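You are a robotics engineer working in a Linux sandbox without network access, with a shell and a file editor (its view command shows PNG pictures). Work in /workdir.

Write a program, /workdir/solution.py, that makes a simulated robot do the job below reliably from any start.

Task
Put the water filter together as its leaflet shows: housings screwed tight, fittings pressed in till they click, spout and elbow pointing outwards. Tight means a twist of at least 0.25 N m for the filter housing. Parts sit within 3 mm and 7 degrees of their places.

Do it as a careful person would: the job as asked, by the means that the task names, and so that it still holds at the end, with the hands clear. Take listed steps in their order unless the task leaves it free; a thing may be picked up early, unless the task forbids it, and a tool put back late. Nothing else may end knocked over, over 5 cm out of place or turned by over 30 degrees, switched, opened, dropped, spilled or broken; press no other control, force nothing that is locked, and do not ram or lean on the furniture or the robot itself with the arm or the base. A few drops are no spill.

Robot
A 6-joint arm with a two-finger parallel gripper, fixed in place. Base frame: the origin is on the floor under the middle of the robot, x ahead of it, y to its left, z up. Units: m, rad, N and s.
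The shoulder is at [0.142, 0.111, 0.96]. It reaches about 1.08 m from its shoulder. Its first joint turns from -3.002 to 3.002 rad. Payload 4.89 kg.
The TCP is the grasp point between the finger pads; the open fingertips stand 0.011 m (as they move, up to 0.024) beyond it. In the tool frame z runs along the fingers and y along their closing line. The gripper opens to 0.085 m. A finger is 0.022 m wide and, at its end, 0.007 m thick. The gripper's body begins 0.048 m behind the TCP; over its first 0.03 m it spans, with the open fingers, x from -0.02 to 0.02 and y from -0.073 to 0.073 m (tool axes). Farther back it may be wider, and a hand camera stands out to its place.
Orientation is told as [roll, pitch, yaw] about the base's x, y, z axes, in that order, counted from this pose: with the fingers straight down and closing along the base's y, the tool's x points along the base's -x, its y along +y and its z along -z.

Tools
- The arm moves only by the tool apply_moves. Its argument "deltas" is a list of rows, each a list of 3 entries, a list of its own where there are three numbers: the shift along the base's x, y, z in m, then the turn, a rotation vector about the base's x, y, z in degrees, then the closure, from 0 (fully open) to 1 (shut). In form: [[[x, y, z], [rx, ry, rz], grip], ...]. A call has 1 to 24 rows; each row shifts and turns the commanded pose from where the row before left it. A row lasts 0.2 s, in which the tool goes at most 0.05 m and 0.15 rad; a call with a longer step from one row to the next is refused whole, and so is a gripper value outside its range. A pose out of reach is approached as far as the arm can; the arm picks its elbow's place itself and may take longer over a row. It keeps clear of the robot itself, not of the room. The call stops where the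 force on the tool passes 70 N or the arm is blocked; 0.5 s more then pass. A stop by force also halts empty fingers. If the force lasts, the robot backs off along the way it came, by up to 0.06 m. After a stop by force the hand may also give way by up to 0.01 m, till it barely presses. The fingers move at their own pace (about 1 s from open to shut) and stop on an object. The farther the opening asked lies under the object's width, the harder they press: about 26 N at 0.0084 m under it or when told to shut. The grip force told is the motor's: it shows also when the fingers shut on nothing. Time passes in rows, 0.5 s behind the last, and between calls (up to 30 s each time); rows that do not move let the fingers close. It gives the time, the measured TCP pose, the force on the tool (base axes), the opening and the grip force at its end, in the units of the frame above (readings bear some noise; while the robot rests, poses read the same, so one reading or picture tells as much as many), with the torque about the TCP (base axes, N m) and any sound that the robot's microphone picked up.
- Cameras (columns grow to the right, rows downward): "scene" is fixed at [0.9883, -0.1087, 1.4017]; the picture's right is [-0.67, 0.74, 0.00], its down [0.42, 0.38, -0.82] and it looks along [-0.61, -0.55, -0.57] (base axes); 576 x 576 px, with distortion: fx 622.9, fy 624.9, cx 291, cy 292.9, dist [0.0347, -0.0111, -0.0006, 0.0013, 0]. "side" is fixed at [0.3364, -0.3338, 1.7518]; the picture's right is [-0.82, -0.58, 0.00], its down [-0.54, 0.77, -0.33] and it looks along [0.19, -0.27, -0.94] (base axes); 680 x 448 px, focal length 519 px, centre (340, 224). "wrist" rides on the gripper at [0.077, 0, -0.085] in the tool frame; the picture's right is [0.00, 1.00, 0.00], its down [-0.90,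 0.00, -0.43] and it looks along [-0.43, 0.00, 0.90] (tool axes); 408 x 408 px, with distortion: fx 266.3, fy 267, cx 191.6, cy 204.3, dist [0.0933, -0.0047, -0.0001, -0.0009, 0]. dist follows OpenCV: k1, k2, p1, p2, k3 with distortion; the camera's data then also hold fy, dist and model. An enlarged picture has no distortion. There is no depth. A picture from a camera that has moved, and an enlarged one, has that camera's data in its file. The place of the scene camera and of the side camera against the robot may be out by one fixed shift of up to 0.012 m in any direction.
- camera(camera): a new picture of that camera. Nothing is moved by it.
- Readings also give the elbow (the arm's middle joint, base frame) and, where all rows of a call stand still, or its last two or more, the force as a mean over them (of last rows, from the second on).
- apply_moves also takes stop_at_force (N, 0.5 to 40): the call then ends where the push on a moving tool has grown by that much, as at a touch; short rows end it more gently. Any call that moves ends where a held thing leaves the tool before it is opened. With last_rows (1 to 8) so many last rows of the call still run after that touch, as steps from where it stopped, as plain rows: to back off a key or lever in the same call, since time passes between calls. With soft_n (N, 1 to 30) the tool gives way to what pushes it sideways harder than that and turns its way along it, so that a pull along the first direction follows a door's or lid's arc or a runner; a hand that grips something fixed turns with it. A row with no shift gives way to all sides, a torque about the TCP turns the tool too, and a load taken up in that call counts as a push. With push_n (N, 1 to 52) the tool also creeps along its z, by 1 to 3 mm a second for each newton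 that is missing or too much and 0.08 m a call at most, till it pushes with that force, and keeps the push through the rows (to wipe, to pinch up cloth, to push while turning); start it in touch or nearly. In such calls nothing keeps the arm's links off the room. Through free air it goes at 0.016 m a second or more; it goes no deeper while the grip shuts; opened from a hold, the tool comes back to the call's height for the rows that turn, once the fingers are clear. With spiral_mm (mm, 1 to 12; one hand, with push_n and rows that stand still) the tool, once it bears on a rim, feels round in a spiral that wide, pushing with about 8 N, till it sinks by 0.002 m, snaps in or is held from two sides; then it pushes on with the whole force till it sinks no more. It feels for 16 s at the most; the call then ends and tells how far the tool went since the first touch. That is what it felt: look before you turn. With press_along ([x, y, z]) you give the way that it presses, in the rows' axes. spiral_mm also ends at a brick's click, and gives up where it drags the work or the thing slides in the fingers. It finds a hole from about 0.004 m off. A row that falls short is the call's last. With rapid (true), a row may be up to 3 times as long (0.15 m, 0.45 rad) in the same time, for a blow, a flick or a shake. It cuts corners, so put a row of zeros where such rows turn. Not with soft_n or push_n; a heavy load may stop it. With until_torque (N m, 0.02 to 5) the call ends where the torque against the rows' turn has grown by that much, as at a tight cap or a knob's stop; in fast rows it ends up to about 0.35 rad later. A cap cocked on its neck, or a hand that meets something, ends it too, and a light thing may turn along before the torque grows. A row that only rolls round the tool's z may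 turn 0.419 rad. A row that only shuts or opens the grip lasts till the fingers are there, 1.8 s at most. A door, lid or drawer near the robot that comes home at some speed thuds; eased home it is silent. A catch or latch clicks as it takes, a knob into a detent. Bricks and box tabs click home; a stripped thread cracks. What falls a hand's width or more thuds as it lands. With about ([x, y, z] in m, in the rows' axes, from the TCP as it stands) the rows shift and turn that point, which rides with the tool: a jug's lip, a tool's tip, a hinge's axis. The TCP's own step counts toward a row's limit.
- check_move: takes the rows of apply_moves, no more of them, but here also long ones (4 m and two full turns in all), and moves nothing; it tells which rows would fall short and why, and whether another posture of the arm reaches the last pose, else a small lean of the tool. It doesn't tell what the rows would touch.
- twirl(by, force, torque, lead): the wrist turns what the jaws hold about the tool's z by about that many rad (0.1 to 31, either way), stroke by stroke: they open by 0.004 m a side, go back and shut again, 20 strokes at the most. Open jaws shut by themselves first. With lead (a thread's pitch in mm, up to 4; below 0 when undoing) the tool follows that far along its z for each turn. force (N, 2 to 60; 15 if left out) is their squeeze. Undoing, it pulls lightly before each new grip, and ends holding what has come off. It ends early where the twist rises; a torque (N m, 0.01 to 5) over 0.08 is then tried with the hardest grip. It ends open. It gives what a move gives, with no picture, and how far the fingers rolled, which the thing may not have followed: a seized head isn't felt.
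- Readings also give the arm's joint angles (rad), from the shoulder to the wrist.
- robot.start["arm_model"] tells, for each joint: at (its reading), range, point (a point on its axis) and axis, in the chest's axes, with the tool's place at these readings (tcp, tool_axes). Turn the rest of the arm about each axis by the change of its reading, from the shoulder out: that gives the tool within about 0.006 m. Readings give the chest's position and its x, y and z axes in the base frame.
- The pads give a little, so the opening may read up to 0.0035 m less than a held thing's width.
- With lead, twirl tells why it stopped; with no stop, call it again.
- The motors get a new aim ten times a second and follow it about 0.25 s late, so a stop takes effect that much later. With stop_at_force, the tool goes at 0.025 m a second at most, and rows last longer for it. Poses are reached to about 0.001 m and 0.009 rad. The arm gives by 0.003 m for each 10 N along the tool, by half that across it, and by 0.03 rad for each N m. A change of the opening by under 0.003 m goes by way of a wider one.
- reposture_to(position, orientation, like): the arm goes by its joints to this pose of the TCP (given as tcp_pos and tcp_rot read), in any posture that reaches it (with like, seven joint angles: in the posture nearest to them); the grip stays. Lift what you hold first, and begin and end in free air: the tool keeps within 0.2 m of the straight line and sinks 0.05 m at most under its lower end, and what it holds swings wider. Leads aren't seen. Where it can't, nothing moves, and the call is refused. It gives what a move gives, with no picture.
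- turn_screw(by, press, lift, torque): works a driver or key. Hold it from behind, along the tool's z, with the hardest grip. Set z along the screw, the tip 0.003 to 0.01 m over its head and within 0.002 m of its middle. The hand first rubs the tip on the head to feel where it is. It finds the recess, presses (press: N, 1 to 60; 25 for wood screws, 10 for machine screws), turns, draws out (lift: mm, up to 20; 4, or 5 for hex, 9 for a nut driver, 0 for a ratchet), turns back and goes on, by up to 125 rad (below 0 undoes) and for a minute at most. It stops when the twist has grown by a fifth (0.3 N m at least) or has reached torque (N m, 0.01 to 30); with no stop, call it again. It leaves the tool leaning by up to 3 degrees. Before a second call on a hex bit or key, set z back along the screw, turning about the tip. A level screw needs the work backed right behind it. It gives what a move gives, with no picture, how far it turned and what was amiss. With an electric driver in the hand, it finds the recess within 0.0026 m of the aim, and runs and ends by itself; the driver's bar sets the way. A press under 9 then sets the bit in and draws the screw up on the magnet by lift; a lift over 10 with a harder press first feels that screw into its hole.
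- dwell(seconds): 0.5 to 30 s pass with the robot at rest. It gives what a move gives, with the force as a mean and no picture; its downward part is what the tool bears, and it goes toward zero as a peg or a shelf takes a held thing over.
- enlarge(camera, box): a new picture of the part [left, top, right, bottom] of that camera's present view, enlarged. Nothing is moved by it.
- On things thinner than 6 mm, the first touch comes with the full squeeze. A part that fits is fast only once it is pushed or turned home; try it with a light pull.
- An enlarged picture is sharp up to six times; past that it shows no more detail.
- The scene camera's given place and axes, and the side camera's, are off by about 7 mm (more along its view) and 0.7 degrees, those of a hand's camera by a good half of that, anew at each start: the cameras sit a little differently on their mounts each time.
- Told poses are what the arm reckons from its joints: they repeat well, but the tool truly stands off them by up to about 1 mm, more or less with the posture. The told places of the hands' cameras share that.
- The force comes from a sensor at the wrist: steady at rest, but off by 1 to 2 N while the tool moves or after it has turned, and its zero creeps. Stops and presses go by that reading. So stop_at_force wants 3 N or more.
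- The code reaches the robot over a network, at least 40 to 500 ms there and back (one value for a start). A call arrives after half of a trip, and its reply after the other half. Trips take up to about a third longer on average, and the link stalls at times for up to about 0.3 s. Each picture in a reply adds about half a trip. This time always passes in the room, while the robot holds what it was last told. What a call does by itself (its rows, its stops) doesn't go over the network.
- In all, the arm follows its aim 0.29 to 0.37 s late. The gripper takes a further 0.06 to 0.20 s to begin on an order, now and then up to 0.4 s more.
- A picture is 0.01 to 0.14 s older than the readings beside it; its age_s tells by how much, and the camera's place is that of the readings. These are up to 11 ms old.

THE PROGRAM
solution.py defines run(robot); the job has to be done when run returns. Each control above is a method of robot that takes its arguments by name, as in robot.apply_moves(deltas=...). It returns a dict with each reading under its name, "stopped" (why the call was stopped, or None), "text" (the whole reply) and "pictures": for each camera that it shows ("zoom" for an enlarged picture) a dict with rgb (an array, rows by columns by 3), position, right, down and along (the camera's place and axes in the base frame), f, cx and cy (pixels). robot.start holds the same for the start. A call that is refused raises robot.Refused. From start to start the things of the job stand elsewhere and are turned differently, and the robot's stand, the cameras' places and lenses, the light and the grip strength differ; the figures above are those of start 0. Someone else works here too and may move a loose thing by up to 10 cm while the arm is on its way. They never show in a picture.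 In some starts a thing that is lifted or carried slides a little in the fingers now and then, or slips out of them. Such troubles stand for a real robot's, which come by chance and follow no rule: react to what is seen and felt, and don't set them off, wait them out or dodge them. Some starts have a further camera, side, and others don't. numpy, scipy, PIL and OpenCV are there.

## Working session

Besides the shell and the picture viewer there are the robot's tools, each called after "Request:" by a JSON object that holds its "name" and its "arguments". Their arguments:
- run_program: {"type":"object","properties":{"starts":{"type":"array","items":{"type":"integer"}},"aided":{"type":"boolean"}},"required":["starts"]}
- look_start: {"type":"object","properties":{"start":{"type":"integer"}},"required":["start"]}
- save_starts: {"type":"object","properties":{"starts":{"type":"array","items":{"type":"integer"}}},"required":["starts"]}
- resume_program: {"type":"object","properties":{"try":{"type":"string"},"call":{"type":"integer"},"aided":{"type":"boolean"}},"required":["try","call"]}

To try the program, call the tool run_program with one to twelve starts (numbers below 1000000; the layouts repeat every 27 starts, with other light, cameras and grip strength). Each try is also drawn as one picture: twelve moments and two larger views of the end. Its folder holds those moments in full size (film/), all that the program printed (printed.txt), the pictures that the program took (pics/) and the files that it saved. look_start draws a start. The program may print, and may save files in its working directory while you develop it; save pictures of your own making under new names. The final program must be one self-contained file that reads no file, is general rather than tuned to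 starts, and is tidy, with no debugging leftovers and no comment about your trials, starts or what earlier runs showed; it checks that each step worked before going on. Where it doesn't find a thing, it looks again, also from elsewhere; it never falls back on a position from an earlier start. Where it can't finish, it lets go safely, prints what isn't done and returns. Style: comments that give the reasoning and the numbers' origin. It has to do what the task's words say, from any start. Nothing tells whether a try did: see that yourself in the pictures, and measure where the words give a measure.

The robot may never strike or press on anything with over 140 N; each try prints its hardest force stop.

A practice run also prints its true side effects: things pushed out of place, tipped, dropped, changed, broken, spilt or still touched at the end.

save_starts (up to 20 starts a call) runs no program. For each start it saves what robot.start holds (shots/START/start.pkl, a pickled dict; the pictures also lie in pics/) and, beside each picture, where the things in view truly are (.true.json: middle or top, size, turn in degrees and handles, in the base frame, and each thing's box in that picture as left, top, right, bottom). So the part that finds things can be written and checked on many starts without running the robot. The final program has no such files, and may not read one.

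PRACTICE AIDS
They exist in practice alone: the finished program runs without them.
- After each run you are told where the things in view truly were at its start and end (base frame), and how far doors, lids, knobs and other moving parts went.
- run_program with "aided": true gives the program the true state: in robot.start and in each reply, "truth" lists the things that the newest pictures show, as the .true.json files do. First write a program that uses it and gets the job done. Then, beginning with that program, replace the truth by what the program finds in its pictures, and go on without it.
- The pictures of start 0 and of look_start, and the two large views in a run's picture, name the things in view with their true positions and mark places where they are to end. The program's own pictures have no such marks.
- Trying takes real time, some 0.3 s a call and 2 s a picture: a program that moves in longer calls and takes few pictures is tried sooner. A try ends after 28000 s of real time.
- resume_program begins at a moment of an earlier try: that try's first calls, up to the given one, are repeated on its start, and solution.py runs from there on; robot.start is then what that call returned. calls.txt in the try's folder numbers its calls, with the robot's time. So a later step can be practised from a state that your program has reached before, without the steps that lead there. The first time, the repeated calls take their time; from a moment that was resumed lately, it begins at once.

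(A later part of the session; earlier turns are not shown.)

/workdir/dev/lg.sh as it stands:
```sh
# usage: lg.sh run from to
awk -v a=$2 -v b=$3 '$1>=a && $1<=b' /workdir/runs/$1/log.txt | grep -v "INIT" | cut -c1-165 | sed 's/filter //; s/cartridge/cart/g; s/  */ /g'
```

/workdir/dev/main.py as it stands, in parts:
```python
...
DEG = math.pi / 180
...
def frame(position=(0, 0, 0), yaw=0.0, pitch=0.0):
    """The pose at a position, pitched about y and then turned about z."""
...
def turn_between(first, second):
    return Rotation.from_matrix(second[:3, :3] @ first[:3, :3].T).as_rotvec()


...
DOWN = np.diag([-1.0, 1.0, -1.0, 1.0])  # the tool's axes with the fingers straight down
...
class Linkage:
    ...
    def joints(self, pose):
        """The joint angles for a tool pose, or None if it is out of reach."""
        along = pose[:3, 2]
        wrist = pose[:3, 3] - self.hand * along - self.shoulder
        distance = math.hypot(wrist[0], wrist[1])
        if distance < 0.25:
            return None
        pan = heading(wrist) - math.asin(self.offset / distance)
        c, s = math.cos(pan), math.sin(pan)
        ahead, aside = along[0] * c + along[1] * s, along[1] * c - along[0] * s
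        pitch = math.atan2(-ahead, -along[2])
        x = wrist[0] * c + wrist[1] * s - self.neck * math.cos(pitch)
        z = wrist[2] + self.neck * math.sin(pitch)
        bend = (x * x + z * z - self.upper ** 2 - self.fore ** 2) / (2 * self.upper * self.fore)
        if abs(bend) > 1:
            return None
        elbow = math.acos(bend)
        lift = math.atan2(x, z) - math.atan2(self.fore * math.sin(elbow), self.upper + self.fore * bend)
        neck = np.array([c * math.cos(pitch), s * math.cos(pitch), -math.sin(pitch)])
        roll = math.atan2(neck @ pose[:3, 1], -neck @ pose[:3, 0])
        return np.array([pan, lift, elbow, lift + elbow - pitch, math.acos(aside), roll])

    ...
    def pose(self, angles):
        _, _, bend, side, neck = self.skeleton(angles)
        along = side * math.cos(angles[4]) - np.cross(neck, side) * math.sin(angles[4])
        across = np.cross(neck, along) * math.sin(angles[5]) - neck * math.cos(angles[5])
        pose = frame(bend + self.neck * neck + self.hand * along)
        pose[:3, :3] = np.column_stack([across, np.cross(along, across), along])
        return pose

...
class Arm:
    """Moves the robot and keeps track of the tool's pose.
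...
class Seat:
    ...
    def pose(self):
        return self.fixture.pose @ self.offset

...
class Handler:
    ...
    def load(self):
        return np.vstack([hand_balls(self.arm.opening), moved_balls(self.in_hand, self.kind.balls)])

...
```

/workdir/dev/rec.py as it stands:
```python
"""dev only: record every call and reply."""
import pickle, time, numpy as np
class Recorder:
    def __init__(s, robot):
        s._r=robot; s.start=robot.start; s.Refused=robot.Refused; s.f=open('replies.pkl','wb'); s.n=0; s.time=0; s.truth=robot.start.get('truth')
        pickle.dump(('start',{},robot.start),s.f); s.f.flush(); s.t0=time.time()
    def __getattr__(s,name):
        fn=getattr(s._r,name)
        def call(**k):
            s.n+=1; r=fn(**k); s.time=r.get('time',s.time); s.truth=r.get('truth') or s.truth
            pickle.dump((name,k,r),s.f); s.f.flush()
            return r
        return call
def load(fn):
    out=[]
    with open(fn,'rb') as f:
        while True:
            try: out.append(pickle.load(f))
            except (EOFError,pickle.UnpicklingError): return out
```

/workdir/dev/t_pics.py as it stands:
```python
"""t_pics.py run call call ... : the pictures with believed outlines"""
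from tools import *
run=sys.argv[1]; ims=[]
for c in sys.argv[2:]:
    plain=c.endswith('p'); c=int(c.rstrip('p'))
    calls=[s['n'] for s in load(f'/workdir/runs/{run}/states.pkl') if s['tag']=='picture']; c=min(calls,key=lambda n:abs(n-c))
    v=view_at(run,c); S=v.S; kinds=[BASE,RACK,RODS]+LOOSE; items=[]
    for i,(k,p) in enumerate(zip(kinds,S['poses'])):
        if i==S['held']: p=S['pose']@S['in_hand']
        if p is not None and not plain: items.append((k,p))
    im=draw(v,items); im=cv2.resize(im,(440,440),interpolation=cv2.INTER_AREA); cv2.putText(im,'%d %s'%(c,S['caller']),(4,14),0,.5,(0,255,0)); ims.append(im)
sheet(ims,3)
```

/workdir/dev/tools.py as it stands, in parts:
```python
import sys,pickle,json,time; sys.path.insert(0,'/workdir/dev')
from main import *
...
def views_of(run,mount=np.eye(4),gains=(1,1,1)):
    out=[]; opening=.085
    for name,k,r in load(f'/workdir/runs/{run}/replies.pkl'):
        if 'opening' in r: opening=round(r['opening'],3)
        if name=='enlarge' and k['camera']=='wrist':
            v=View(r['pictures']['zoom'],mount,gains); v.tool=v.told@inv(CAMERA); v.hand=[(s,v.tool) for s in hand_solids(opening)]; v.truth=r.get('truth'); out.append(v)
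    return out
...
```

View /workdir/m.png

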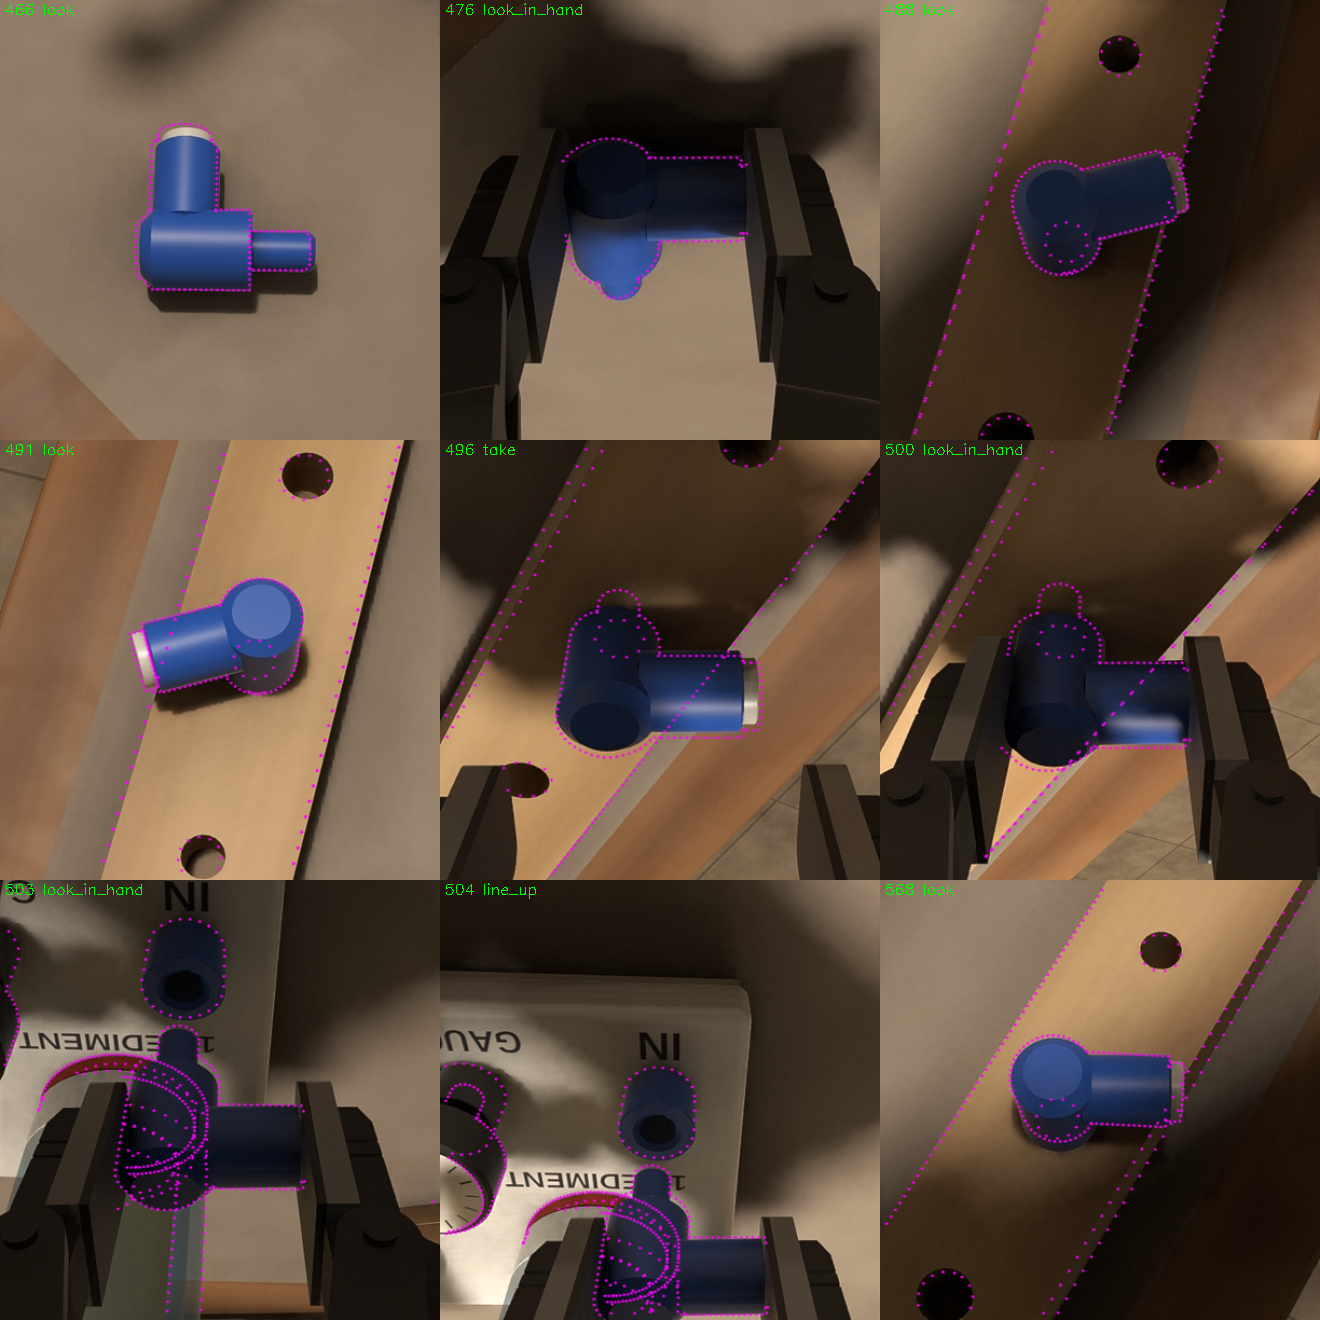

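```bash
cd /workdir/dev; cat > /tmp/d.py <<'E'
import sys; sys.path.insert(0,'/workdir/dev')
from tools import *
for run in ('014_start6','014_start2','014_start1','014_start0'):
    L=load(f'/workdir/runs/{run}/replies.pkl'); k=0
    for i,(n,a,r) in enumerate(L):
        if 'out of reach' in r.get('text','') and k<2: k+=1; print(run,i,len(a['deltas']),r['stopped'],r['text'][:420].replace('\n',' | '), r['joint angles'], L[i-1][2].get('joint angles'))
    if run=='014_start0': print(L[441][2]['text'][:500])
E
python3 /tmp/d.py; grep -h watch ../runs/014*/log.txt | awk '{gsub(/[\[\]]/," "); if ($7^2+$8^2+$9^2>1 || $10^2+$11^2>6) print}' | cut -c1-120; python3 t_why.py 014_start0 500; sh lg.sh 014_start0 441 480
```

```text
014_start6 460 9 None time: 1202.2 | tcp_pos: [0.3282, -0.4265, 0.8368] | tcp_rot: [-0.002, -1.045, -1.302] | ft_force: [-5.6, -3.7, 5.3] | ft_torque: [1.09, -0.01, 0.67] | opening: 0.0355 | finger_force: 23.7 | joint angles: [-1.26, 0.799, 0.0, 2.538, 4.383, 1.609, 0.021] | elbow: [0.1601, -0.288, 1.2559] | out of reach, approached as far as the arm can: row 7 (row 7: the arm would meet the robot's body; short by 0.018 m and 0.0 rad) | joints allow a turn a [-1.26, 0.799, 0.0, 2.538, 4.383, 1.609, 0.021] [-1.223, 0.18, 0.0, 2.445, 3.608, 1.635, -0.047]
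014_start2 715 18 None time: 1287.7 | tcp_pos: [0.2241, -0.4067, 0.9061] | tcp_rot: [0.019, 0.609, 3.007] | ft_force: [-1.5, -3.3, 0.5] | ft_torque: [0.43, -0.21, 0.28] | opening: 0.0416 | finger_force: 0.1 | joint angles: [-1.855, -0.051, 0.0, 2.388, 2.257, 0.967, 1.401] | elbow: [0.073, 0.019, 1.384] | out of reach, approached as far as the arm can: row 16 (row 16: the arm would meet the robot's body; short by 0.014 m and 0.122 rad) | joints allow a turn ab [-1.855, -0.051, 0.0, 2.388, 2.257, 0.967, 1.401] None
014_start2 716 3 None time: 1288.6 | tcp_pos: [0.2242, -0.4066, 0.906] | tcp_rot: [0.019, 0.608, 3.009] | ft_force: [-1.5, -3.2, 0.7] | ft_torque: [0.43, -0.19, 0.27] | opening: 0.0416 | finger_force: 0.1 | joint angles: [-1.855, -0.051, 0.0, 2.388, 2.255, 0.967, 1.401] | elbow: [0.073, 0.019, 1.384] | out of reach, approached as far as the arm can: row 1 (row 1: the arm would meet the robot's body; short by 0.015 m and 0.122 rad) | joints allow a turn about [-1.855, -0.051, 0.0, 2.388, 2.255, 0.967, 1.401] [-1.855, -0.051, 0.0, 2.388, 2.257, 0.967, 1.401]
time: 797.4
tcp_pos: [0.21, -0.6437, 1.0303]
tcp_rot: [0.002, 0.0, -1.44]
ft_force: [0.6, -0.4, -1.0]
ft_torque: [0.08, 0.03, -0.03]
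opening: 0.0464
finger_force: 0.0
joint angles: [-1.548, 0.394, 0.0, 1.382, 1.777, 1.569, -0.106]
elbow: [0.0709, -0.163, 1.352]
joints allow a turn about the tool's z of: [3.142, -2.793]
chest position: [0.0009, -0.0, 0.9601]
chest axes: [[1.0, 0.0008, -0.0007], [-0.0008, 1.0, 0.0], [0.0007, 0.0, 1.0]]
stopped in row 7: the held thing left the tool; the commanded 
 420  756   watch best 0.81 slid  0.1 -0.3 -0.1   -3.1 -1.8 -0.6  open 21.6 err -1.1 -0.1 -0.6  tilt 4/2
 436 1137   watch best 0.80 slid  0.0 0.8 -2.1   0.8 0.0 -0.1  open 12.0 
 508 1312   watch best 0.32 slid  -0.9 0.1 -0.1   -0.3 5.8 -0.2  open 35.5 err -2.8 0.9 1.1  tilt 6/0
 438  936   watch best 0.55 slid  -0.0 1.2 0.4   0.8 0.1 0.1  open 12.4 
 503 1309   watch best 0.53 slid  -0.1 0.3 -0.2   3.4 0.3 -0.1  open 35.5 err 2.0 1.5 0.2  tilt 3/0
dist 0.617 tilt 90.0 rack [131.3  92.7  28.6]
 pick 0,0 OK -120..128; 0,0 arm-furn/table [-38, 38]; 0,0 furn/table [-30, 30]; 0,0 itself/meter/reach [-135, 135]; 0,0 itself/meter/table [150]; 0,0 itself/reach [-128]; 0,0 itself/table [-150]; 1,0 OK -105..105
 put 0,0 arm-rack/armtable/cartridge/housing/reach [75]; 0,0 arm-rack/armtable/cartridge/housing/reach/table [-75]; 0,0 bung/cartridge/head/housing/reach -53..53; 0,0 bung/cartridge/housing/reach -15..22; 0,0 cartridge/head/housing/reach -60..60; 0,0 cartridge/housing/reach [-22, 0]; 0,180 arm-rack/armtable/cartridge/housing/reach [75]; 0,180 arm-rack/armtable/cartridge/housing/reach/table [-75]; 0,180 bung/cartridge/head/housing/reach -53..53; 0,180 bung/cartridge/housing/reach -15..22; 0,180 cartridge/head/housing/reach -60..60; 0,180 cartridge/housing/reach [-22, 0]; 1,90 armtable/cartridge/head/housing/rack/reach/table [-75]; 1,90 armtable/cartridge/housing/reach [75]; 1,90 bung/cartridge/head/housing/reach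 -53..53; 1,90 bung/cartridge/housing/reach [22]; 1,90 cartridge/head/housing/reach -60..60; 1,90 cartridge/housing/reach -22..15; 1,270 arm-rack/armtable/cartridge/head/housing/reach [75]; 1,270 armtable/cartridge/housing/reach/table [-75]; 1,270 bung/cartridge/head/housing/reach -53..53; 1,270 bung/cartridge/housing/reach [-22, 22]; 1,270 cartridge/head/housing/reach [-60, 60]; 1,270 cartridge/housing/reach -15..15; 12,0 armtable/cartridge/housing/reach [75]; 12,0 armtable/cartridge/reach [-75]; 13,0 armtable/cartridge/housing/reach [-75, 75]; 14,0 armtable/cartridge/head/housing/reach [-75]; 14,0 armtable/cartridge/housing/reach [75]; 15,0 armtable/cartridge/head/housing/reach [75]; 15,0 armtable/cartridge/housing/reach [-75]; 16,0 armtable/cartridge/head/housing/reach [75]; 16,0 armtable/cartridge/housing/reach/table [-75]; 34,0 armtable/cartridge/head/housing/reach [-105]; 34,0 armtable/cartridge/housing/reach/table [105]; 35,0 armtable/cartridge/head/housing/reach [-105]; 35,0 armtable/cartridge/housing/reach [105]; 36,0 armtable/cartridge/head/housing/reach [105]; 36,0 armtable/cartridge/housing/reach [-105]; 37,0 armtable/cartridge/housing/reach [-105, 105]; 38,0 armtable/cartridge/housing/reach [-105]; 38,0 armtable/cartridge/reach [105]
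 441 797 TROUBLE in bring stopped in row 7: the held thing left the tool; the commanded pose is now the measured one
 453 810 check lost ['pressure meter']
 453 810 search; lost: []
 458 823 study housing True best 0.70 moved[0.4 0.1 -0.0]err[-1.3 -0.2 -0.5] tilt 0/0
 458 823 take housing cost 0.0 0,0,0,0 lean 0,0 play 0.006 -> ('base', '[-88.0 27.0 41.0]')
 466 838 hover [-0.1 -0.1] open 56.2/56.3 settle [-0.3 0.6 0.0] [0.6 -0.1 0.2] scores 0.80 0.89 err[-0.7 0.3 -0.5] tilt 1/0
 469 843 watch best 0.90 slid [-0.0 -0.0 -0.2] [0.1 0.0 0.2] open 56.2 err[-0.7 -0.0 -0.6] tilt 0/0
 470 843 sight [0.1 -0.5]
 474 853 watch best 0.77 slid [0.0 -0.1 0.0] [-0.0 0.0 0.0] open 56.2 err[-1.0 0.4 -0.5] tilt 0/1
 475 853 sight [0.3 -0.8]
 477 859 press 4 left [0.4 0.8 -0.2] F [0.0 0.0 -2.3] []
 478 921 twirl 12.444 7 the twist at the wrist rose to the torque asked for z -3.8 
 480 924 screwed
```

```bash
cd /workdir/dev; python3 t_why.py 014_start0 545 | cut -c1-900; python3 t_pics.py 014_start0 246 249 385 387 391 395 416 420 421; cat > ../solution.py <<'E'
import sys; sys.path.insert(0,'/workdir/dev')
from main import *
import pickle,re,time
def run(robot):
    arm=Arm(robot); L=arm.linkage; rng=np.random.default_rng(int(abs(robot.start['tcp_pos'][0])*1e4)); out=[]; t0=time.time()
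    while len(out)<900 and time.time()-t0<330:
        a=rng.uniform(-2.0,2.0); r=rng.uniform(.3,.62); z=rng.uniform(.75,1.2); lean=rng.choice([rng.uniform(0,40),rng.uniform(30,80)])*DEG
        T=frame((.06+r*math.cos(a),r*math.sin(a),z),rng.uniform(-3.14,3.14),lean)@frame(yaw=rng.uniform(-3.14,3.14))@DOWN
        q=L.joints(T)
        if q is None or abs(q[5])>2.9 or not .35<q[4]<2.8 or abs(q[0])>2.15: continue
        q0=L.joints(arm.pose); mid=q.copy(); mid[:3]=(np.clip(q[0],-1.6,1.6),.3,1.5); mid[3]=mid[1]+mid[2]-(q[1]+q[2]-q[3])
        qs=list(np.linspace(q0,mid,9))[1:]+list(np.linspace(mid,q,7))[1:]
        rows=[]; p=arm.pose
        for x in qs:
            P=L.pose(x); rows.append([(P[:3,3]-p[:3,3]).tolist(),(turn_between(p,P)/DEG).tolist(),0.0]); p=P
        try: t=robot.check_move(deltas=rows)['text']
        except robot.Refused as e: t='REFUSED '+str(e)
        out.append((np.array(qs),t))
    pickle.dump(out,open('probe.pkl','wb')); print(len(out))
E
```

```text
dist 0.609 tilt 90.0 rack [132.7  84.6  28.6]
 pick 0,0 arm-furn/table [-150, 150]; 0,0 base/housing/reach -90..90; 0,0 base/housing/reach/table/valve [-30]; 0,0 base/meter/table [-135, 135]; 0,0 base/reach [-105, 105]; 0,0 base/reach/table [-120, 120]; 0,0 base/table [-128, 128]; 0,0 housing/reach -75..75; 0,0 housing/reach/valve [45]; 0,0 reach/table/valve [30]; 0,0 reach/valve [38]; 1,0 base/housing/reach [-90, 90]; 1,0 base/reach [-105, 105]; 1,0 housing/reach [-75, 75]
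 put 0,0 armtable/cartridge/housing/reach [75]; 0,0 armtable/cartridge/housing/reach/table [-75]; 0,0 bung/cartridge/housing/reach -15..15; 0,0 cartridge/head/housing/reach -53..53; 0,0 cartridge/housing/reach -60..60; 0,180 armtable/cartridge/housing/reach [75]; 0,180 armtable/cartridge/housing/reach/table [-75]; 0,180 bung/cartridge/housing/reach -15..15; 0,180 cartridge/head/housing/reach -53..53; 0,180 cartridge/housing/reach -60..60; 1,90 armtable/cartridge/head/housing/reach [75]; 1,90 armtable/cartridge/housing/reach/table [-75]; 1,90 cartridge/head/housing/reach -60..53; 1,90 cartridge/housing/reach -15..60; 1,270 armtable/cartridge/head/housing/reach/table [-75]; 1,270 armtable/cartridge/housing/reach [75]; 1,270 cartridge/head/housing/reach -53..60; 1,270 cartridge/housing/reach -60..15; 12,0 armtable/housing/reach [-75, 75]; 13,0 armtable/head/housing/reach [-75]; 13,0 armtabl
```

View /workdir/m.png

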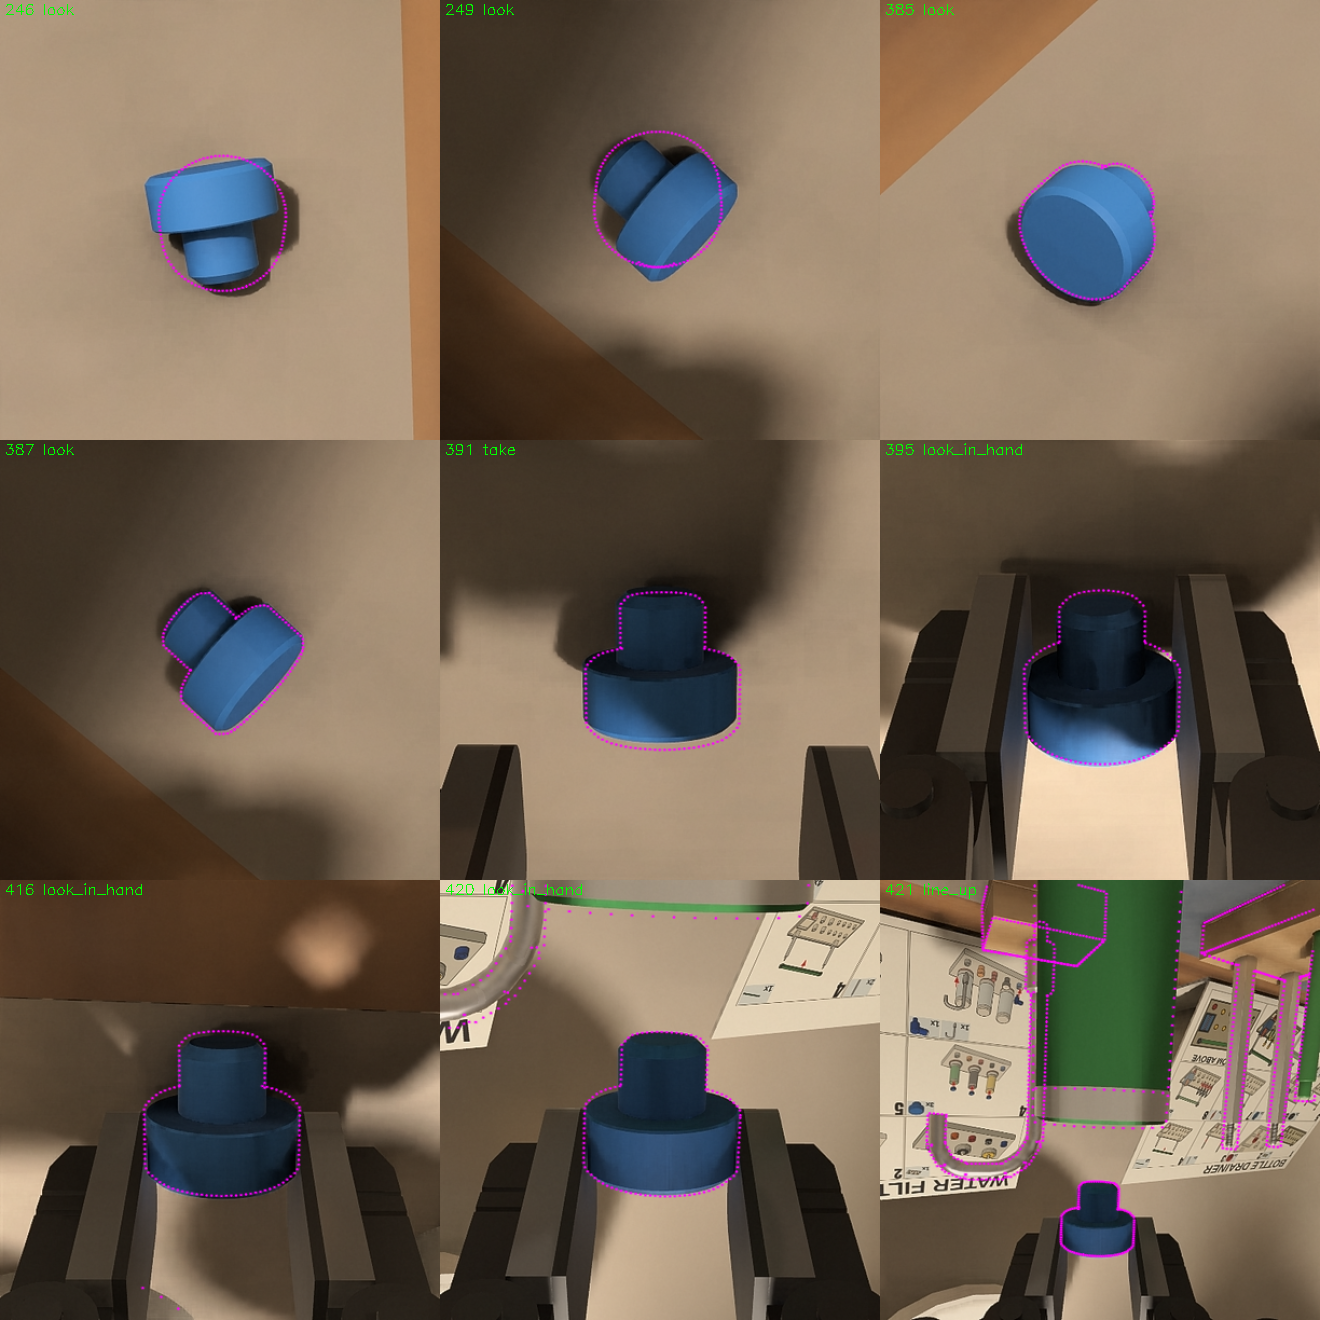

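Request:
{"name": "run_program", "arguments": {"starts": [0,1], "aided": true}}

```text
start 0: the program ran to its end; ended at 278 s after 841 calls; force stops 0; side effects: none; picture: runs/015_start0/film.png
truly, at the start (base frame, m): filter base middle [0.462, -0.661, 0.771], turned 1.0 degrees; housing seal middle [0.439, -0.829, 0.743], turned -57.0 degrees; sediment cartridge middle [0.626, -0.461, 0.789], turned -9.0 degrees; cartridge bung middle [0.538, -0.524, 0.749], turned 61.0 degrees; housing seal middle [0.35, -0.812, 0.743], turned -27.0 degrees; carbon cartridge middle [0.674, -0.726, 0.789], turned 112.0 degrees; cartridge bung middle [0.485, -0.821, 0.749], turned 136.0 degrees; housing seal middle [0.216, -0.825, 0.743], turned -139.0 degrees; mineral cartridge middle [0.733, -0.547, 0.789], turned -125.0 degrees; cartridge bung middle [0.297, -0.646, 0.749], turned -169.0 degrees; filter housing middle [0.135, -0.508, 0.809], turned -10.0 degrees; filter housing middle [0.204, -0.644, 0.809], turned 75.0 degrees; filter housing middle [0.226, -0.728, 0.809], turned -9.0 degrees; inlet elbow middle [0.639, -0.595, 0.749], turned -80.0 degrees; pressure meter middle [0.264, -0.56, 0.76], turned -112.0 degrees; flush stopper middle [0.287, -0.812, 0.756], turned 102.0 degrees
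truly, at the end (base frame, m): filter base middle [0.462, -0.661, 0.771], turned 1.0 degrees; housing seal middle [0.439, -0.829, 0.743], turned -57.0 degrees; sediment cartridge middle [0.626, -0.461, 0.789], turned -9.0 degrees; cartridge bung middle [0.538, -0.524, 0.749], turned 61.0 degrees; housing seal middle [0.35, -0.812, 0.743], turned -27.0 degrees; carbon cartridge middle [0.674, -0.726, 0.789], turned 112.0 degrees; cartridge bung middle [0.485, -0.821, 0.749], turned 136.0 degrees; housing seal middle [0.216, -0.825, 0.743], turned -139.0 degrees; mineral cartridge middle [0.733, -0.547, 0.789], turned -125.0 degrees; cartridge bung middle [0.297, -0.646, 0.749], turned -169.0 degrees; filter housing middle [0.135, -0.508, 0.809], turned -10.0 degrees; filter housing middle [0.204, -0.644, 0.809], turned 75.0 degrees; filter housing middle [0.226, -0.728, 0.809], turned -9.0 degrees; inlet elbow middle [0.639, -0.595, 0.749], turned -80.0 degrees; pressure meter middle [0.264, -0.56, 0.76], turned -112.0 degrees; flush stopper middle [0.287, -0.812, 0.756], turned 102.0 degrees
841

start 1: the program ran to its end; ended at 341 s after 687 calls; force stops 0; side effects: none; picture: runs/015_start1/film.png
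truly, at the start (base frame, m): filter base middle [0.559, 0.507, 0.771], turned -88.0 degrees; housing seal middle [0.691, 0.583, 0.743], turned 170.0 degrees; sediment cartridge middle [0.523, 0.686, 0.789], turned 107.0 degrees; cartridge bung middle [0.55, 0.755, 0.749], turned -71.0 degrees; housing seal middle [0.701, 0.493, 0.743], turned 93.0 degrees; carbon cartridge middle [0.601, 0.698, 0.789], turned -174.0 degrees; cartridge bung middle [0.36, 0.742, 0.749], turned 150.0 degrees; housing seal middle [0.722, 0.338, 0.743], turned 175.0 degrees; mineral cartridge middle [0.426, 0.744, 0.789], turned 175.0 degrees; cartridge bung middle [0.677, 0.421, 0.749], turned -85.0 degrees; filter housing middle [0.476, 0.283, 0.809], turned -66.0 degrees; filter housing middle [0.38, 0.253, 0.809], turned -97.0 degrees; filter housing middle [0.623, 0.298, 0.809], turned -113.0 degrees; inlet elbow middle [0.34, 0.592, 0.749], turned 121.0 degrees; pressure meter middle [0.451, 0.356, 0.76], turned 15.0 degrees; flush stopper middle [0.334, 0.41, 0.756], turned 116.0 degrees
truly, at the end (base frame, m): filter base middle [0.559, 0.507, 0.771], turned -88.0 degrees; housing seal middle [0.691, 0.583, 0.743], turned 170.0 degrees; sediment cartridge middle [0.523, 0.686, 0.789], turned 107.0 degrees; cartridge bung middle [0.55, 0.755, 0.749], turned -71.0 degrees; housing seal middle [0.701, 0.493, 0.743], turned 93.0 degrees; carbon cartridge middle [0.601, 0.698, 0.789], turned -174.0 degrees; cartridge bung middle [0.36, 0.742, 0.749], turned 150.0 degrees; housing seal middle [0.722, 0.338, 0.743], turned 175.0 degrees; mineral cartridge middle [0.426, 0.744, 0.789], turned 175.0 degrees; cartridge bung middle [0.677, 0.421, 0.749], turned -85.0 degrees;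 filter housing middle [0.476, 0.283, 0.809], turned -66.0 degrees; filter housing middle [0.38, 0.253, 0.809], turned -97.0 degrees; filter housing middle [0.623, 0.298, 0.809], turned -113.0 degrees; inlet elbow middle [0.34, 0.592, 0.749], turned 121.0 degrees; pressure meter middle [0.451, 0.356, 0.76], turned 15.0 degrees; flush stopper middle [0.334, 0.41, 0.756], turned 116.0 degrees
687
```

```bash
cd /workdir; ls; ls dev; wc -l dev/*.py; cat dev/build.sh; ls runs | tail -20
```

```text
dev
m.png
m2.png
pics
runs
shots
solution.py
start0
__pycache__
build.sh
cal0.npy
cal010.pkl
devrun.py
fitshape.py
lg.sh
lib0.py
m1.py
m2.py
m3.py
m4.py
m5.py
main.py
meas.py
p1_parts.py
p2_vision.py
p3_arm.py
p4_a_bench.py
p4_b_plan.py
p4_c_hand.py
p5_job.py
rec.py
scene0.pkl
scene1.pkl
scene10.pkl
scene11.pkl
scene14.pkl
scene15.pkl
scene2.pkl
scene3.pkl
scene5.pkl
scene6.pkl
scene8.pkl
scene9.pkl
t_cal.py
t_cand.py
t_pics.py
t_plan.py
t_search.py
t_seeds.py
t_show.py
t_top.py
t_why.py
tools.py
    83 dev/devrun.py
    72 dev/fitshape.py
    88 dev/lib0.py
    17 dev/m1.py
    28 dev/m2.py
    26 dev/m3.py
    10 dev/m4.py
    30 dev/m5.py
  2150 dev/main.py
    43 dev/meas.py
   298 dev/p1_parts.py
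   504 dev/p2_vision.py
   361 dev/p3_arm.py
   358 dev/p4_a_bench.py
   290 dev/p4_b_plan.py
   190 dev/p4_c_hand.py
   149 dev/p5_job.py
    19 dev/rec.py
     8 dev/t_cal.py
    19 dev/t_cand.py
    12 dev/t_pics.py
    30 dev/t_plan.py
    38 dev/t_search.py
    18 dev/t_seeds.py
     8 dev/t_show.py
    14 dev/t_top.py
    29 dev/t_why.py
    60 dev/tools.py
  4952 total
cd /workdir/dev; cat p1_parts.py p2_vision.py p3_arm.py p4_*.py p5_*.py > main.py 2>/dev/null; true
010_start2
010_start3
010_start5
010_start6
010_start8
010_start9
012_start14
012_start2
012_start3
012_start5
013_start0
013_start1
013_start2
013_start6
014_start0
014_start1
014_start2
014_start6
015_start0
015_start1
```

```bash
cd /workdir/dev; cat p1_parts.py
```

```text
"""Assemble the water filter in the order of its leaflet.

The hand camera finds every part by fitting the part's outline to edges in the
pictures, after calibrating itself on the filter base. Each part is then taken
with a grasp that is checked for reach and clearance, looked at in the fingers,
and set into its seat by feel. Parts that lie on their side or are in the way
are first stood up somewhere else; a part that gets lost is searched for again.

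Poses are 4 x 4 matrices in metres. The parts' shapes are given in millimetres,
as measured from calibrated close-ups; a part's origin is the middle of its foot
and its z axis points up when it is mounted.
"""
import itertools
import math
from collections import Counter, namedtuple
from functools import cached_property, lru_cache

import cv2
import numpy as np
from numpy.linalg import inv, norm
from scipy.spatial import ConvexHull
from scipy.spatial.transform import Rotation

MM = 1e-3
DEG = math.pi / 180
UP = np.array([0.0, 0.0, 1.0])
TABLE = 0.74  # height of the bench top


class Trouble(Exception):
    """A step did not go as planned; the message says what was seen or felt."""


# --------------------------------------------------------------------------
# Geometry
# --------------------------------------------------------------------------

def frame(position=(0, 0, 0), yaw=0.0, pitch=0.0):
    """The pose at a position, pitched about y and then turned about z."""
    cy, sy, cp, sp = math.cos(yaw), math.sin(yaw), math.cos(pitch), math.sin(pitch)
    return np.array([[cy * cp, -sy, cy * sp, position[0]],
                     [sy * cp, cy, sy * sp, position[1]],
                     [-sp, 0, cp, position[2]],
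                     [0, 0, 0, 1.0]])


def twist(shift=(0, 0, 0), turn=(0, 0, 0), about=(0, 0, 0)):
    """The motion that turns by a rotation vector about a point, then shifts."""
    motion = np.eye(4)
    motion[:3, :3] = Rotation.from_rotvec(turn).as_matrix()
    motion[:3, 3] = np.add(shift, about) - motion[:3, :3] @ about
    return motion


def shifted(pose, shift):
    moved = pose.copy()
    moved[:3, 3] += shift
    return moved


def place(pose, points):
    return np.asarray(points) @ pose[:3, :3].T + pose[:3, 3]


def turn_between(first, second):
    return Rotation.from_matrix(second[:3, :3] @ first[:3, :3].T).as_rotvec()


def heading(vector):
    return math.atan2(vector[1], vector[0])


def tilt(pose):
    return math.acos(np.clip(pose[2, 2], -1, 1))


def wrap(angle):
    return (angle + math.pi) % (2 * math.pi) - math.pi


def unit(vectors):
    return vectors / np.maximum(norm(vectors, axis=-1, keepdims=True), 1e-12)


def circle(radius, z, x=0.0, y=0.0, count=32):
    """Points on a level circle that is given in millimetres."""
    angle = np.arange(count) * 2 * math.pi / count
    return MM * np.column_stack([x + radius * np.cos(angle), y + radius * np.sin(angle),
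                                 np.full(count, float(z))])


def lattice(xs, ys, zs):
    return MM * np.array(list(itertools.product(xs, ys, zs)), float)


# --------------------------------------------------------------------------
# Shapes
# --------------------------------------------------------------------------

class Solid:
    """A convex piece of a thing. `skin` holds points that show its paint."""

    def __init__(self, points, paint=None, skin=(), axis=None, bore=0.0):
        self.points, self.paint, self.axis, self.bore = points, paint, axis, bore
        self.skin = np.reshape(skin, (-1, 3))
        self.planes = np.unique(ConvexHull(points).equations.round(6), axis=0)
        self.centre = points.mean(axis=0)
        self.radius = norm(points - self.centre, axis=1).max()


def lathe(profile, paint, at=np.eye(4), ends=(0.7, 0.7), bore=0.0):
    """A turned solid from (radius, z) pairs. Its end faces show the paint at
    the fractions `ends` of their radius, or not at all where that is 0."""
    skin = [circle((r0 + r1) / 2, z0 + (z1 - z0) * part, count=8)
            for (r0, z0), (r1, z1) in zip(profile, profile[1:]) if z1 - z0 > 4
            for part in (0.3, 0.7)]
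    skin += [circle(r * part, z, count=8)
             for (r, z), part in zip((profile[0], profile[-1]), ends) if part]
    points = np.vstack([circle(r, z) for r, z in profile])
    return Solid(place(at, points), paint, place(at, np.reshape(skin, (-1, 3))),
                 at[:3, 2], bore * MM)


def pipe(corners, radius, paint):
    """A bent tube through (x, z) corners, as a chain of straight pieces."""
    pieces = []
    for (x0, z0), (x1, z1) in zip(corners, corners[1:]):
        at = frame((x0 * MM, 0, z0 * MM), pitch=math.atan2(x1 - x0, z1 - z0))
        length = math.hypot(x1 - x0, z1 - z0)
        pieces.append(lathe([(radius, 0), (radius, length)], paint, at, (0, 0)))
    return pieces


class Grip:
    """A stretch low..high of an axis of a part, where the pads can squeeze it.

    The axis is the z of the frame `axes`, and the fingers close along its y, turned
    by one of the `azimuths`. A grip off the line of the part's stem `bears` only a
    light push (N). The pads have to cover at least `cover` of the stretch."""

    def __init__(self, width, low, high, azimuths=(0,), axes=np.eye(4), bears=math.inf, cover=3.2):
        self.width, self.low, self.high, self.cover = width * MM, low * MM, high * MM, cover * MM
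        self.azimuths, self.axes, self.bears = azimuths, axes, bears


class Kind:
    """What one sort of thing looks like, how it can rest and how it is held.

    `marks` are loops that show as edges besides the outline, `dabs` are further
    (paint, points) pairs, `rests` are (pitch, roll) angles in degrees, `stem` is
    the length of the part's plug, and `clarity` is under 1 where glass or polish
    hides some of the outline."""

    def __init__(self, name, solids, marks=(), dabs=(), grips=(), rests=((0, 0),),
                 is_round=True, stem=0.0, clarity=1.0):
        self.name, self.solids, self.marks, self.grips = name, solids, marks, grips
        self.is_round, self.stem, self.clarity = is_round, stem * MM, clarity
        self.dabs = [(s.paint, s.skin) for s in solids if s.paint and len(s.skin)] + list(dabs)
        self.points = np.vstack([s.points for s in solids])
        self.centre = (self.points.min(axis=0) + self.points.max(axis=0)) / 2
        self.radius = norm(self.points - self.centre, axis=1).max()
        self.height = self.points[:, 2].max()
        self.rests = [self.resting(*angles) for angles in rests]
        self.lying = [rest for rest in self.rests if abs(rest[2, 2]) < 0.7]

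    def resting(self, pitch, roll):
        """The pose so turned, touching z = 0, with its middle over the origin."""
        pose = frame(pitch=pitch * DEG) @ twist(turn=(roll * DEG, 0, 0))
        middle = place(pose, self.centre)
        return shifted(pose, (-middle[0], -middle[1], -place(pose, self.points)[:, 2].min()))

    @cached_property
    def balls(self):
        """Points all over the thing, as balls of no radius, for clearance checks."""
        points = np.vstack([points for solid in self.solids
                            for points in (solid.points[::3], solid.skin, solid.points[-1:])])
        return np.column_stack([points, np.zeros(len(points))])


class Thing:
    """One part and where it is believed to be; `pose` is None while it is lost."""

    def __init__(self, kind, pose=None):
        self.kind, self.pose = kind, pose
        self.was_at, self.mounted = None, False

    @property
    def centre(self):
        return place(self.pose, self.kind.centre)

    @property
    def heights(self):
        """The z of its lowest and its highest point."""
        z = place(self.pose, self.kind.points)[:, 2]
        return z.min(), z.max()


PLATE_TOP, NECK_TOP, SPIGOT_TOP, PORT_TOP = 28.0, 47.8, 62.0, 43.2
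RACK_TOP, BLOCK_TOP, CARTRIDGE_TOP = 21.0, 30.0, 98.0
NECKS = {'yellow': (-88, 27), 'black': (0, 27), 'green': (88, 27)}
PORTS = {'blue': (-110, -40), 'black': (-55, -40), 'red': (0, -40),
         'orange': (55, -40), 'steel': (110, -40)}
WIDE_HOLES, NARROW_HOLES = (-156, -104, -52), (0, 52, 104, 156)  # x along the rack
HOUSING_FOOT, THREAD = 35.0, 6.0  # a tight housing's height, and how far it is screwed down
STEM, BUNG_STEM = 14.2, 9.0  # all fittings plug in with the same stem
STANDING, ON_SIDE, ON_HEAD = (0, 0), (90, 0), (180, 0)
ON_FLANKS = [(0, 90), (0, -90)]


def at_mm(x, y, z=0.0, yaw=0.0):
    return frame((x * MM, y * MM, z * MM), yaw)


def stem(paint):
    return lathe([(3.7, 0), (4.6, 1), (4.6, STEM)], paint, ends=(0, 0))


def plank(half_x, half_y, top):
    return Solid(lattice((-half_x, half_x), (-half_y, half_y), (0, top)), 'wood',
                 lattice((-0.8 * half_x, half_x / 6, 0.8 * half_x), (-0.7 * half_y, 0.7 * half_y), (top,)))


def top_edge(half_x, half_y, top):
    return lattice((-half_x, half_x), (-half_y, half_y), (top,))[[0, 1, 3, 2]]


def make_base():
    solids = [Solid(lattice((-135, 135), (-68, 68), (0, PLATE_TOP - 0.5)), 'white',
                    lattice((-125, -44, 44, 125), (0, 55), (PLATE_TOP,)))]
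    marks, dabs = [], []
    for paint, (x, y) in NECKS.items():
        solids.append(lathe([(23.2, PLATE_TOP), (23.2, 46), (21.5, NECK_TOP - 0.3)],
                            None, at_mm(x, y)))
        solids.append(lathe([(6, NECK_TOP), (6, 60), (4, SPIGOT_TOP)], None, at_mm(x, y)))
        marks.append(circle(18.25, NECK_TOP - 0.3, x, y))
        dabs.append((paint, circle(13, NECK_TOP, x, y, 8)))
    for paint, (x, y) in PORTS.items():
        solids.append(lathe([(10.25, PLATE_TOP), (10.25, PORT_TOP)], paint, at_mm(x, y), (0, 0.8)))
    return Kind('filter base', solids, marks, dabs)


def make_cartridge(name, paint):
    body = lathe([(19, 0), (19, CARTRIDGE_TOP)], paint)
    marks = [circle(19, 9), circle(19, 89), circle(6.5, CARTRIDGE_TOP)]
    return Kind(name, [body], marks, grips=[Grip(38, 68, 96)], rests=[STANDING, ON_SIDE])


BASE = make_base()
RACK = Kind('rack', [plank(175, 22, RACK_TOP)],
            [top_edge(175, 22, RACK_TOP)] + [circle(6.5, RACK_TOP, x) for x in WIDE_HOLES]
            + [circle(5.2, RACK_TOP, x) for x in NARROW_HOLES])
BLOCK = Kind('spout block', [plank(37.5, 30, BLOCK_TOP)], [top_edge(37.5, 30, BLOCK_TOP)],
             is_round=False)
# The next job's board of upright rods stands close beside the mat.
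RODS = Kind('board of rods',
            [plank(55, 84, 22)] + [lathe([(6, 22), (6, top)], paint, at_mm(x, y), (0, 0))
                                   for x in (-30, 30) for y, top, paint in
                                   ((-60, 134, 'green'), (0, 134, 'green'), (60, 174, None))],
            [top_edge(55, 84, 22)], is_round=False)
CARTRIDGES = {'yellow': make_cartridge('sediment cartridge', 'yellow'),
              'black': make_cartridge('carbon cartridge', 'black'),
              'green': make_cartridge('mineral cartridge', 'green')}
SEAL = Kind('seal', [lathe([(27.3, 0), (27.3, 5.5)], 'red', ends=(0.93, 0.93), bore=23.4)],
            [circle(23.4, 5.5)], grips=[Grip(54.5, 0, 5.8)])
BUNG = Kind('bung', [lathe([(5.1, 0), (6, 1), (6, BUNG_STEM)], 'sky'),
                     lathe([(10, BUNG_STEM), (11, 10), (11, 18), (10, 19)], 'sky', ends=(0.8, 0.7))],
            grips=[Grip(21.8, 10, 18)], rests=[STANDING, (62, 0), ON_HEAD], stem=BUNG_STEM)
HOUSING = Kind('housing', [lathe([(27.5, 0), (27.5, 12.5)], None),
                           lathe([(27.8, 12.5), (27.8, 121.3)], 'glass', ends=(0, 0)),
                           lathe([(28.6, 121.3), (28.6, 133.8), (25.5, 137)], 'steel', ends=(0, 0.7))],
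               [circle(27.5, 12.5), circle(28.6, 121.3)],
               grips=[Grip(56.3, 116, 134)], rests=[STANDING, ON_SIDE], clarity=0.85)
METER = Kind('pressure meter',
             [stem(None), lathe([(8, STEM), (8, 20.5)], None),
              lathe([(12, 20.5), (16.5, 24.7), (16.5, 38), (14.7, 39)], 'black', ends=(0, 0))],
             [circle(14.7, 39)], [('white', circle(8, 39.1, count=8))],
             [Grip(33, 24.7, 38)], [STANDING, ON_SIDE, (62, 0), ON_HEAD], stem=STEM)
STOPPER = Kind('flush stopper',
               [stem('red'), lathe([(8, STEM), (9.3, 16.3), (9.3, 30.5), (8, 32)], 'red')],
               grips=[Grip(18.4, 16.3, 30.5)], rests=[STANDING, ON_SIDE, ON_HEAD], stem=STEM)
VALVE = Kind('valve',
             [stem('orange'), lathe([(11.8, STEM), (13.8, 16), (13.8, 31.7), (11.7, 34)], 'orange')],
             grips=[Grip(27, 16, 31.7)], rests=[STANDING, ON_SIDE, ON_HEAD], stem=STEM)
# The elbow's arm and the spout's bow point along their +x.
ARM_AXIS = frame((0, 0, 30.3 * MM), pitch=90 * DEG)
ELBOW = Kind('inlet elbow',
             [stem('blue'), lathe([(9.45, STEM), (9.45, 37.4), (6.3, 40.6)], 'blue'),
              lathe([(8, 5), (8, 25.8)], 'blue', ARM_AXIS, (0, 0)),
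              lathe([(6.6, 25.8), (6.6, 29)], None, ARM_AXIS)],
             grips=[Grip(19, 16, 37, (0, 180)), Grip(37.5, 24, 36.5, (90, 270), at_mm(9.3, 0))],
             rests=[STANDING, ON_HEAD] + ON_FLANKS, is_round=False, stem=STEM)
BOW = [(0, 47), (0, 156.5), (9.5, 172), (23, 180.5), (51, 180.5), (65, 174), (71.5, 160.5), (70.5, 139)]
BOW_AXIS = frame((0, 0, 180.5 * MM), pitch=90 * DEG)
SPOUT = Kind('spout', [stem(None), lathe([(10, STEM), (10, 45), (8, 47)], 'steel', ends=(0, 0))]
             + pipe(BOW, 6, 'steel'),
             grips=[Grip(12, 134, 158, (0, 20, 160, 180, 200, 340)),
                    Grip(12, 22, 46, (0, 20, 40, 140, 160, 180, 200, 220, 320, 340), BOW_AXIS, bears=6)],
             rests=[STANDING] + ON_FLANKS, is_round=False, stem=STEM, clarity=0.85)
```

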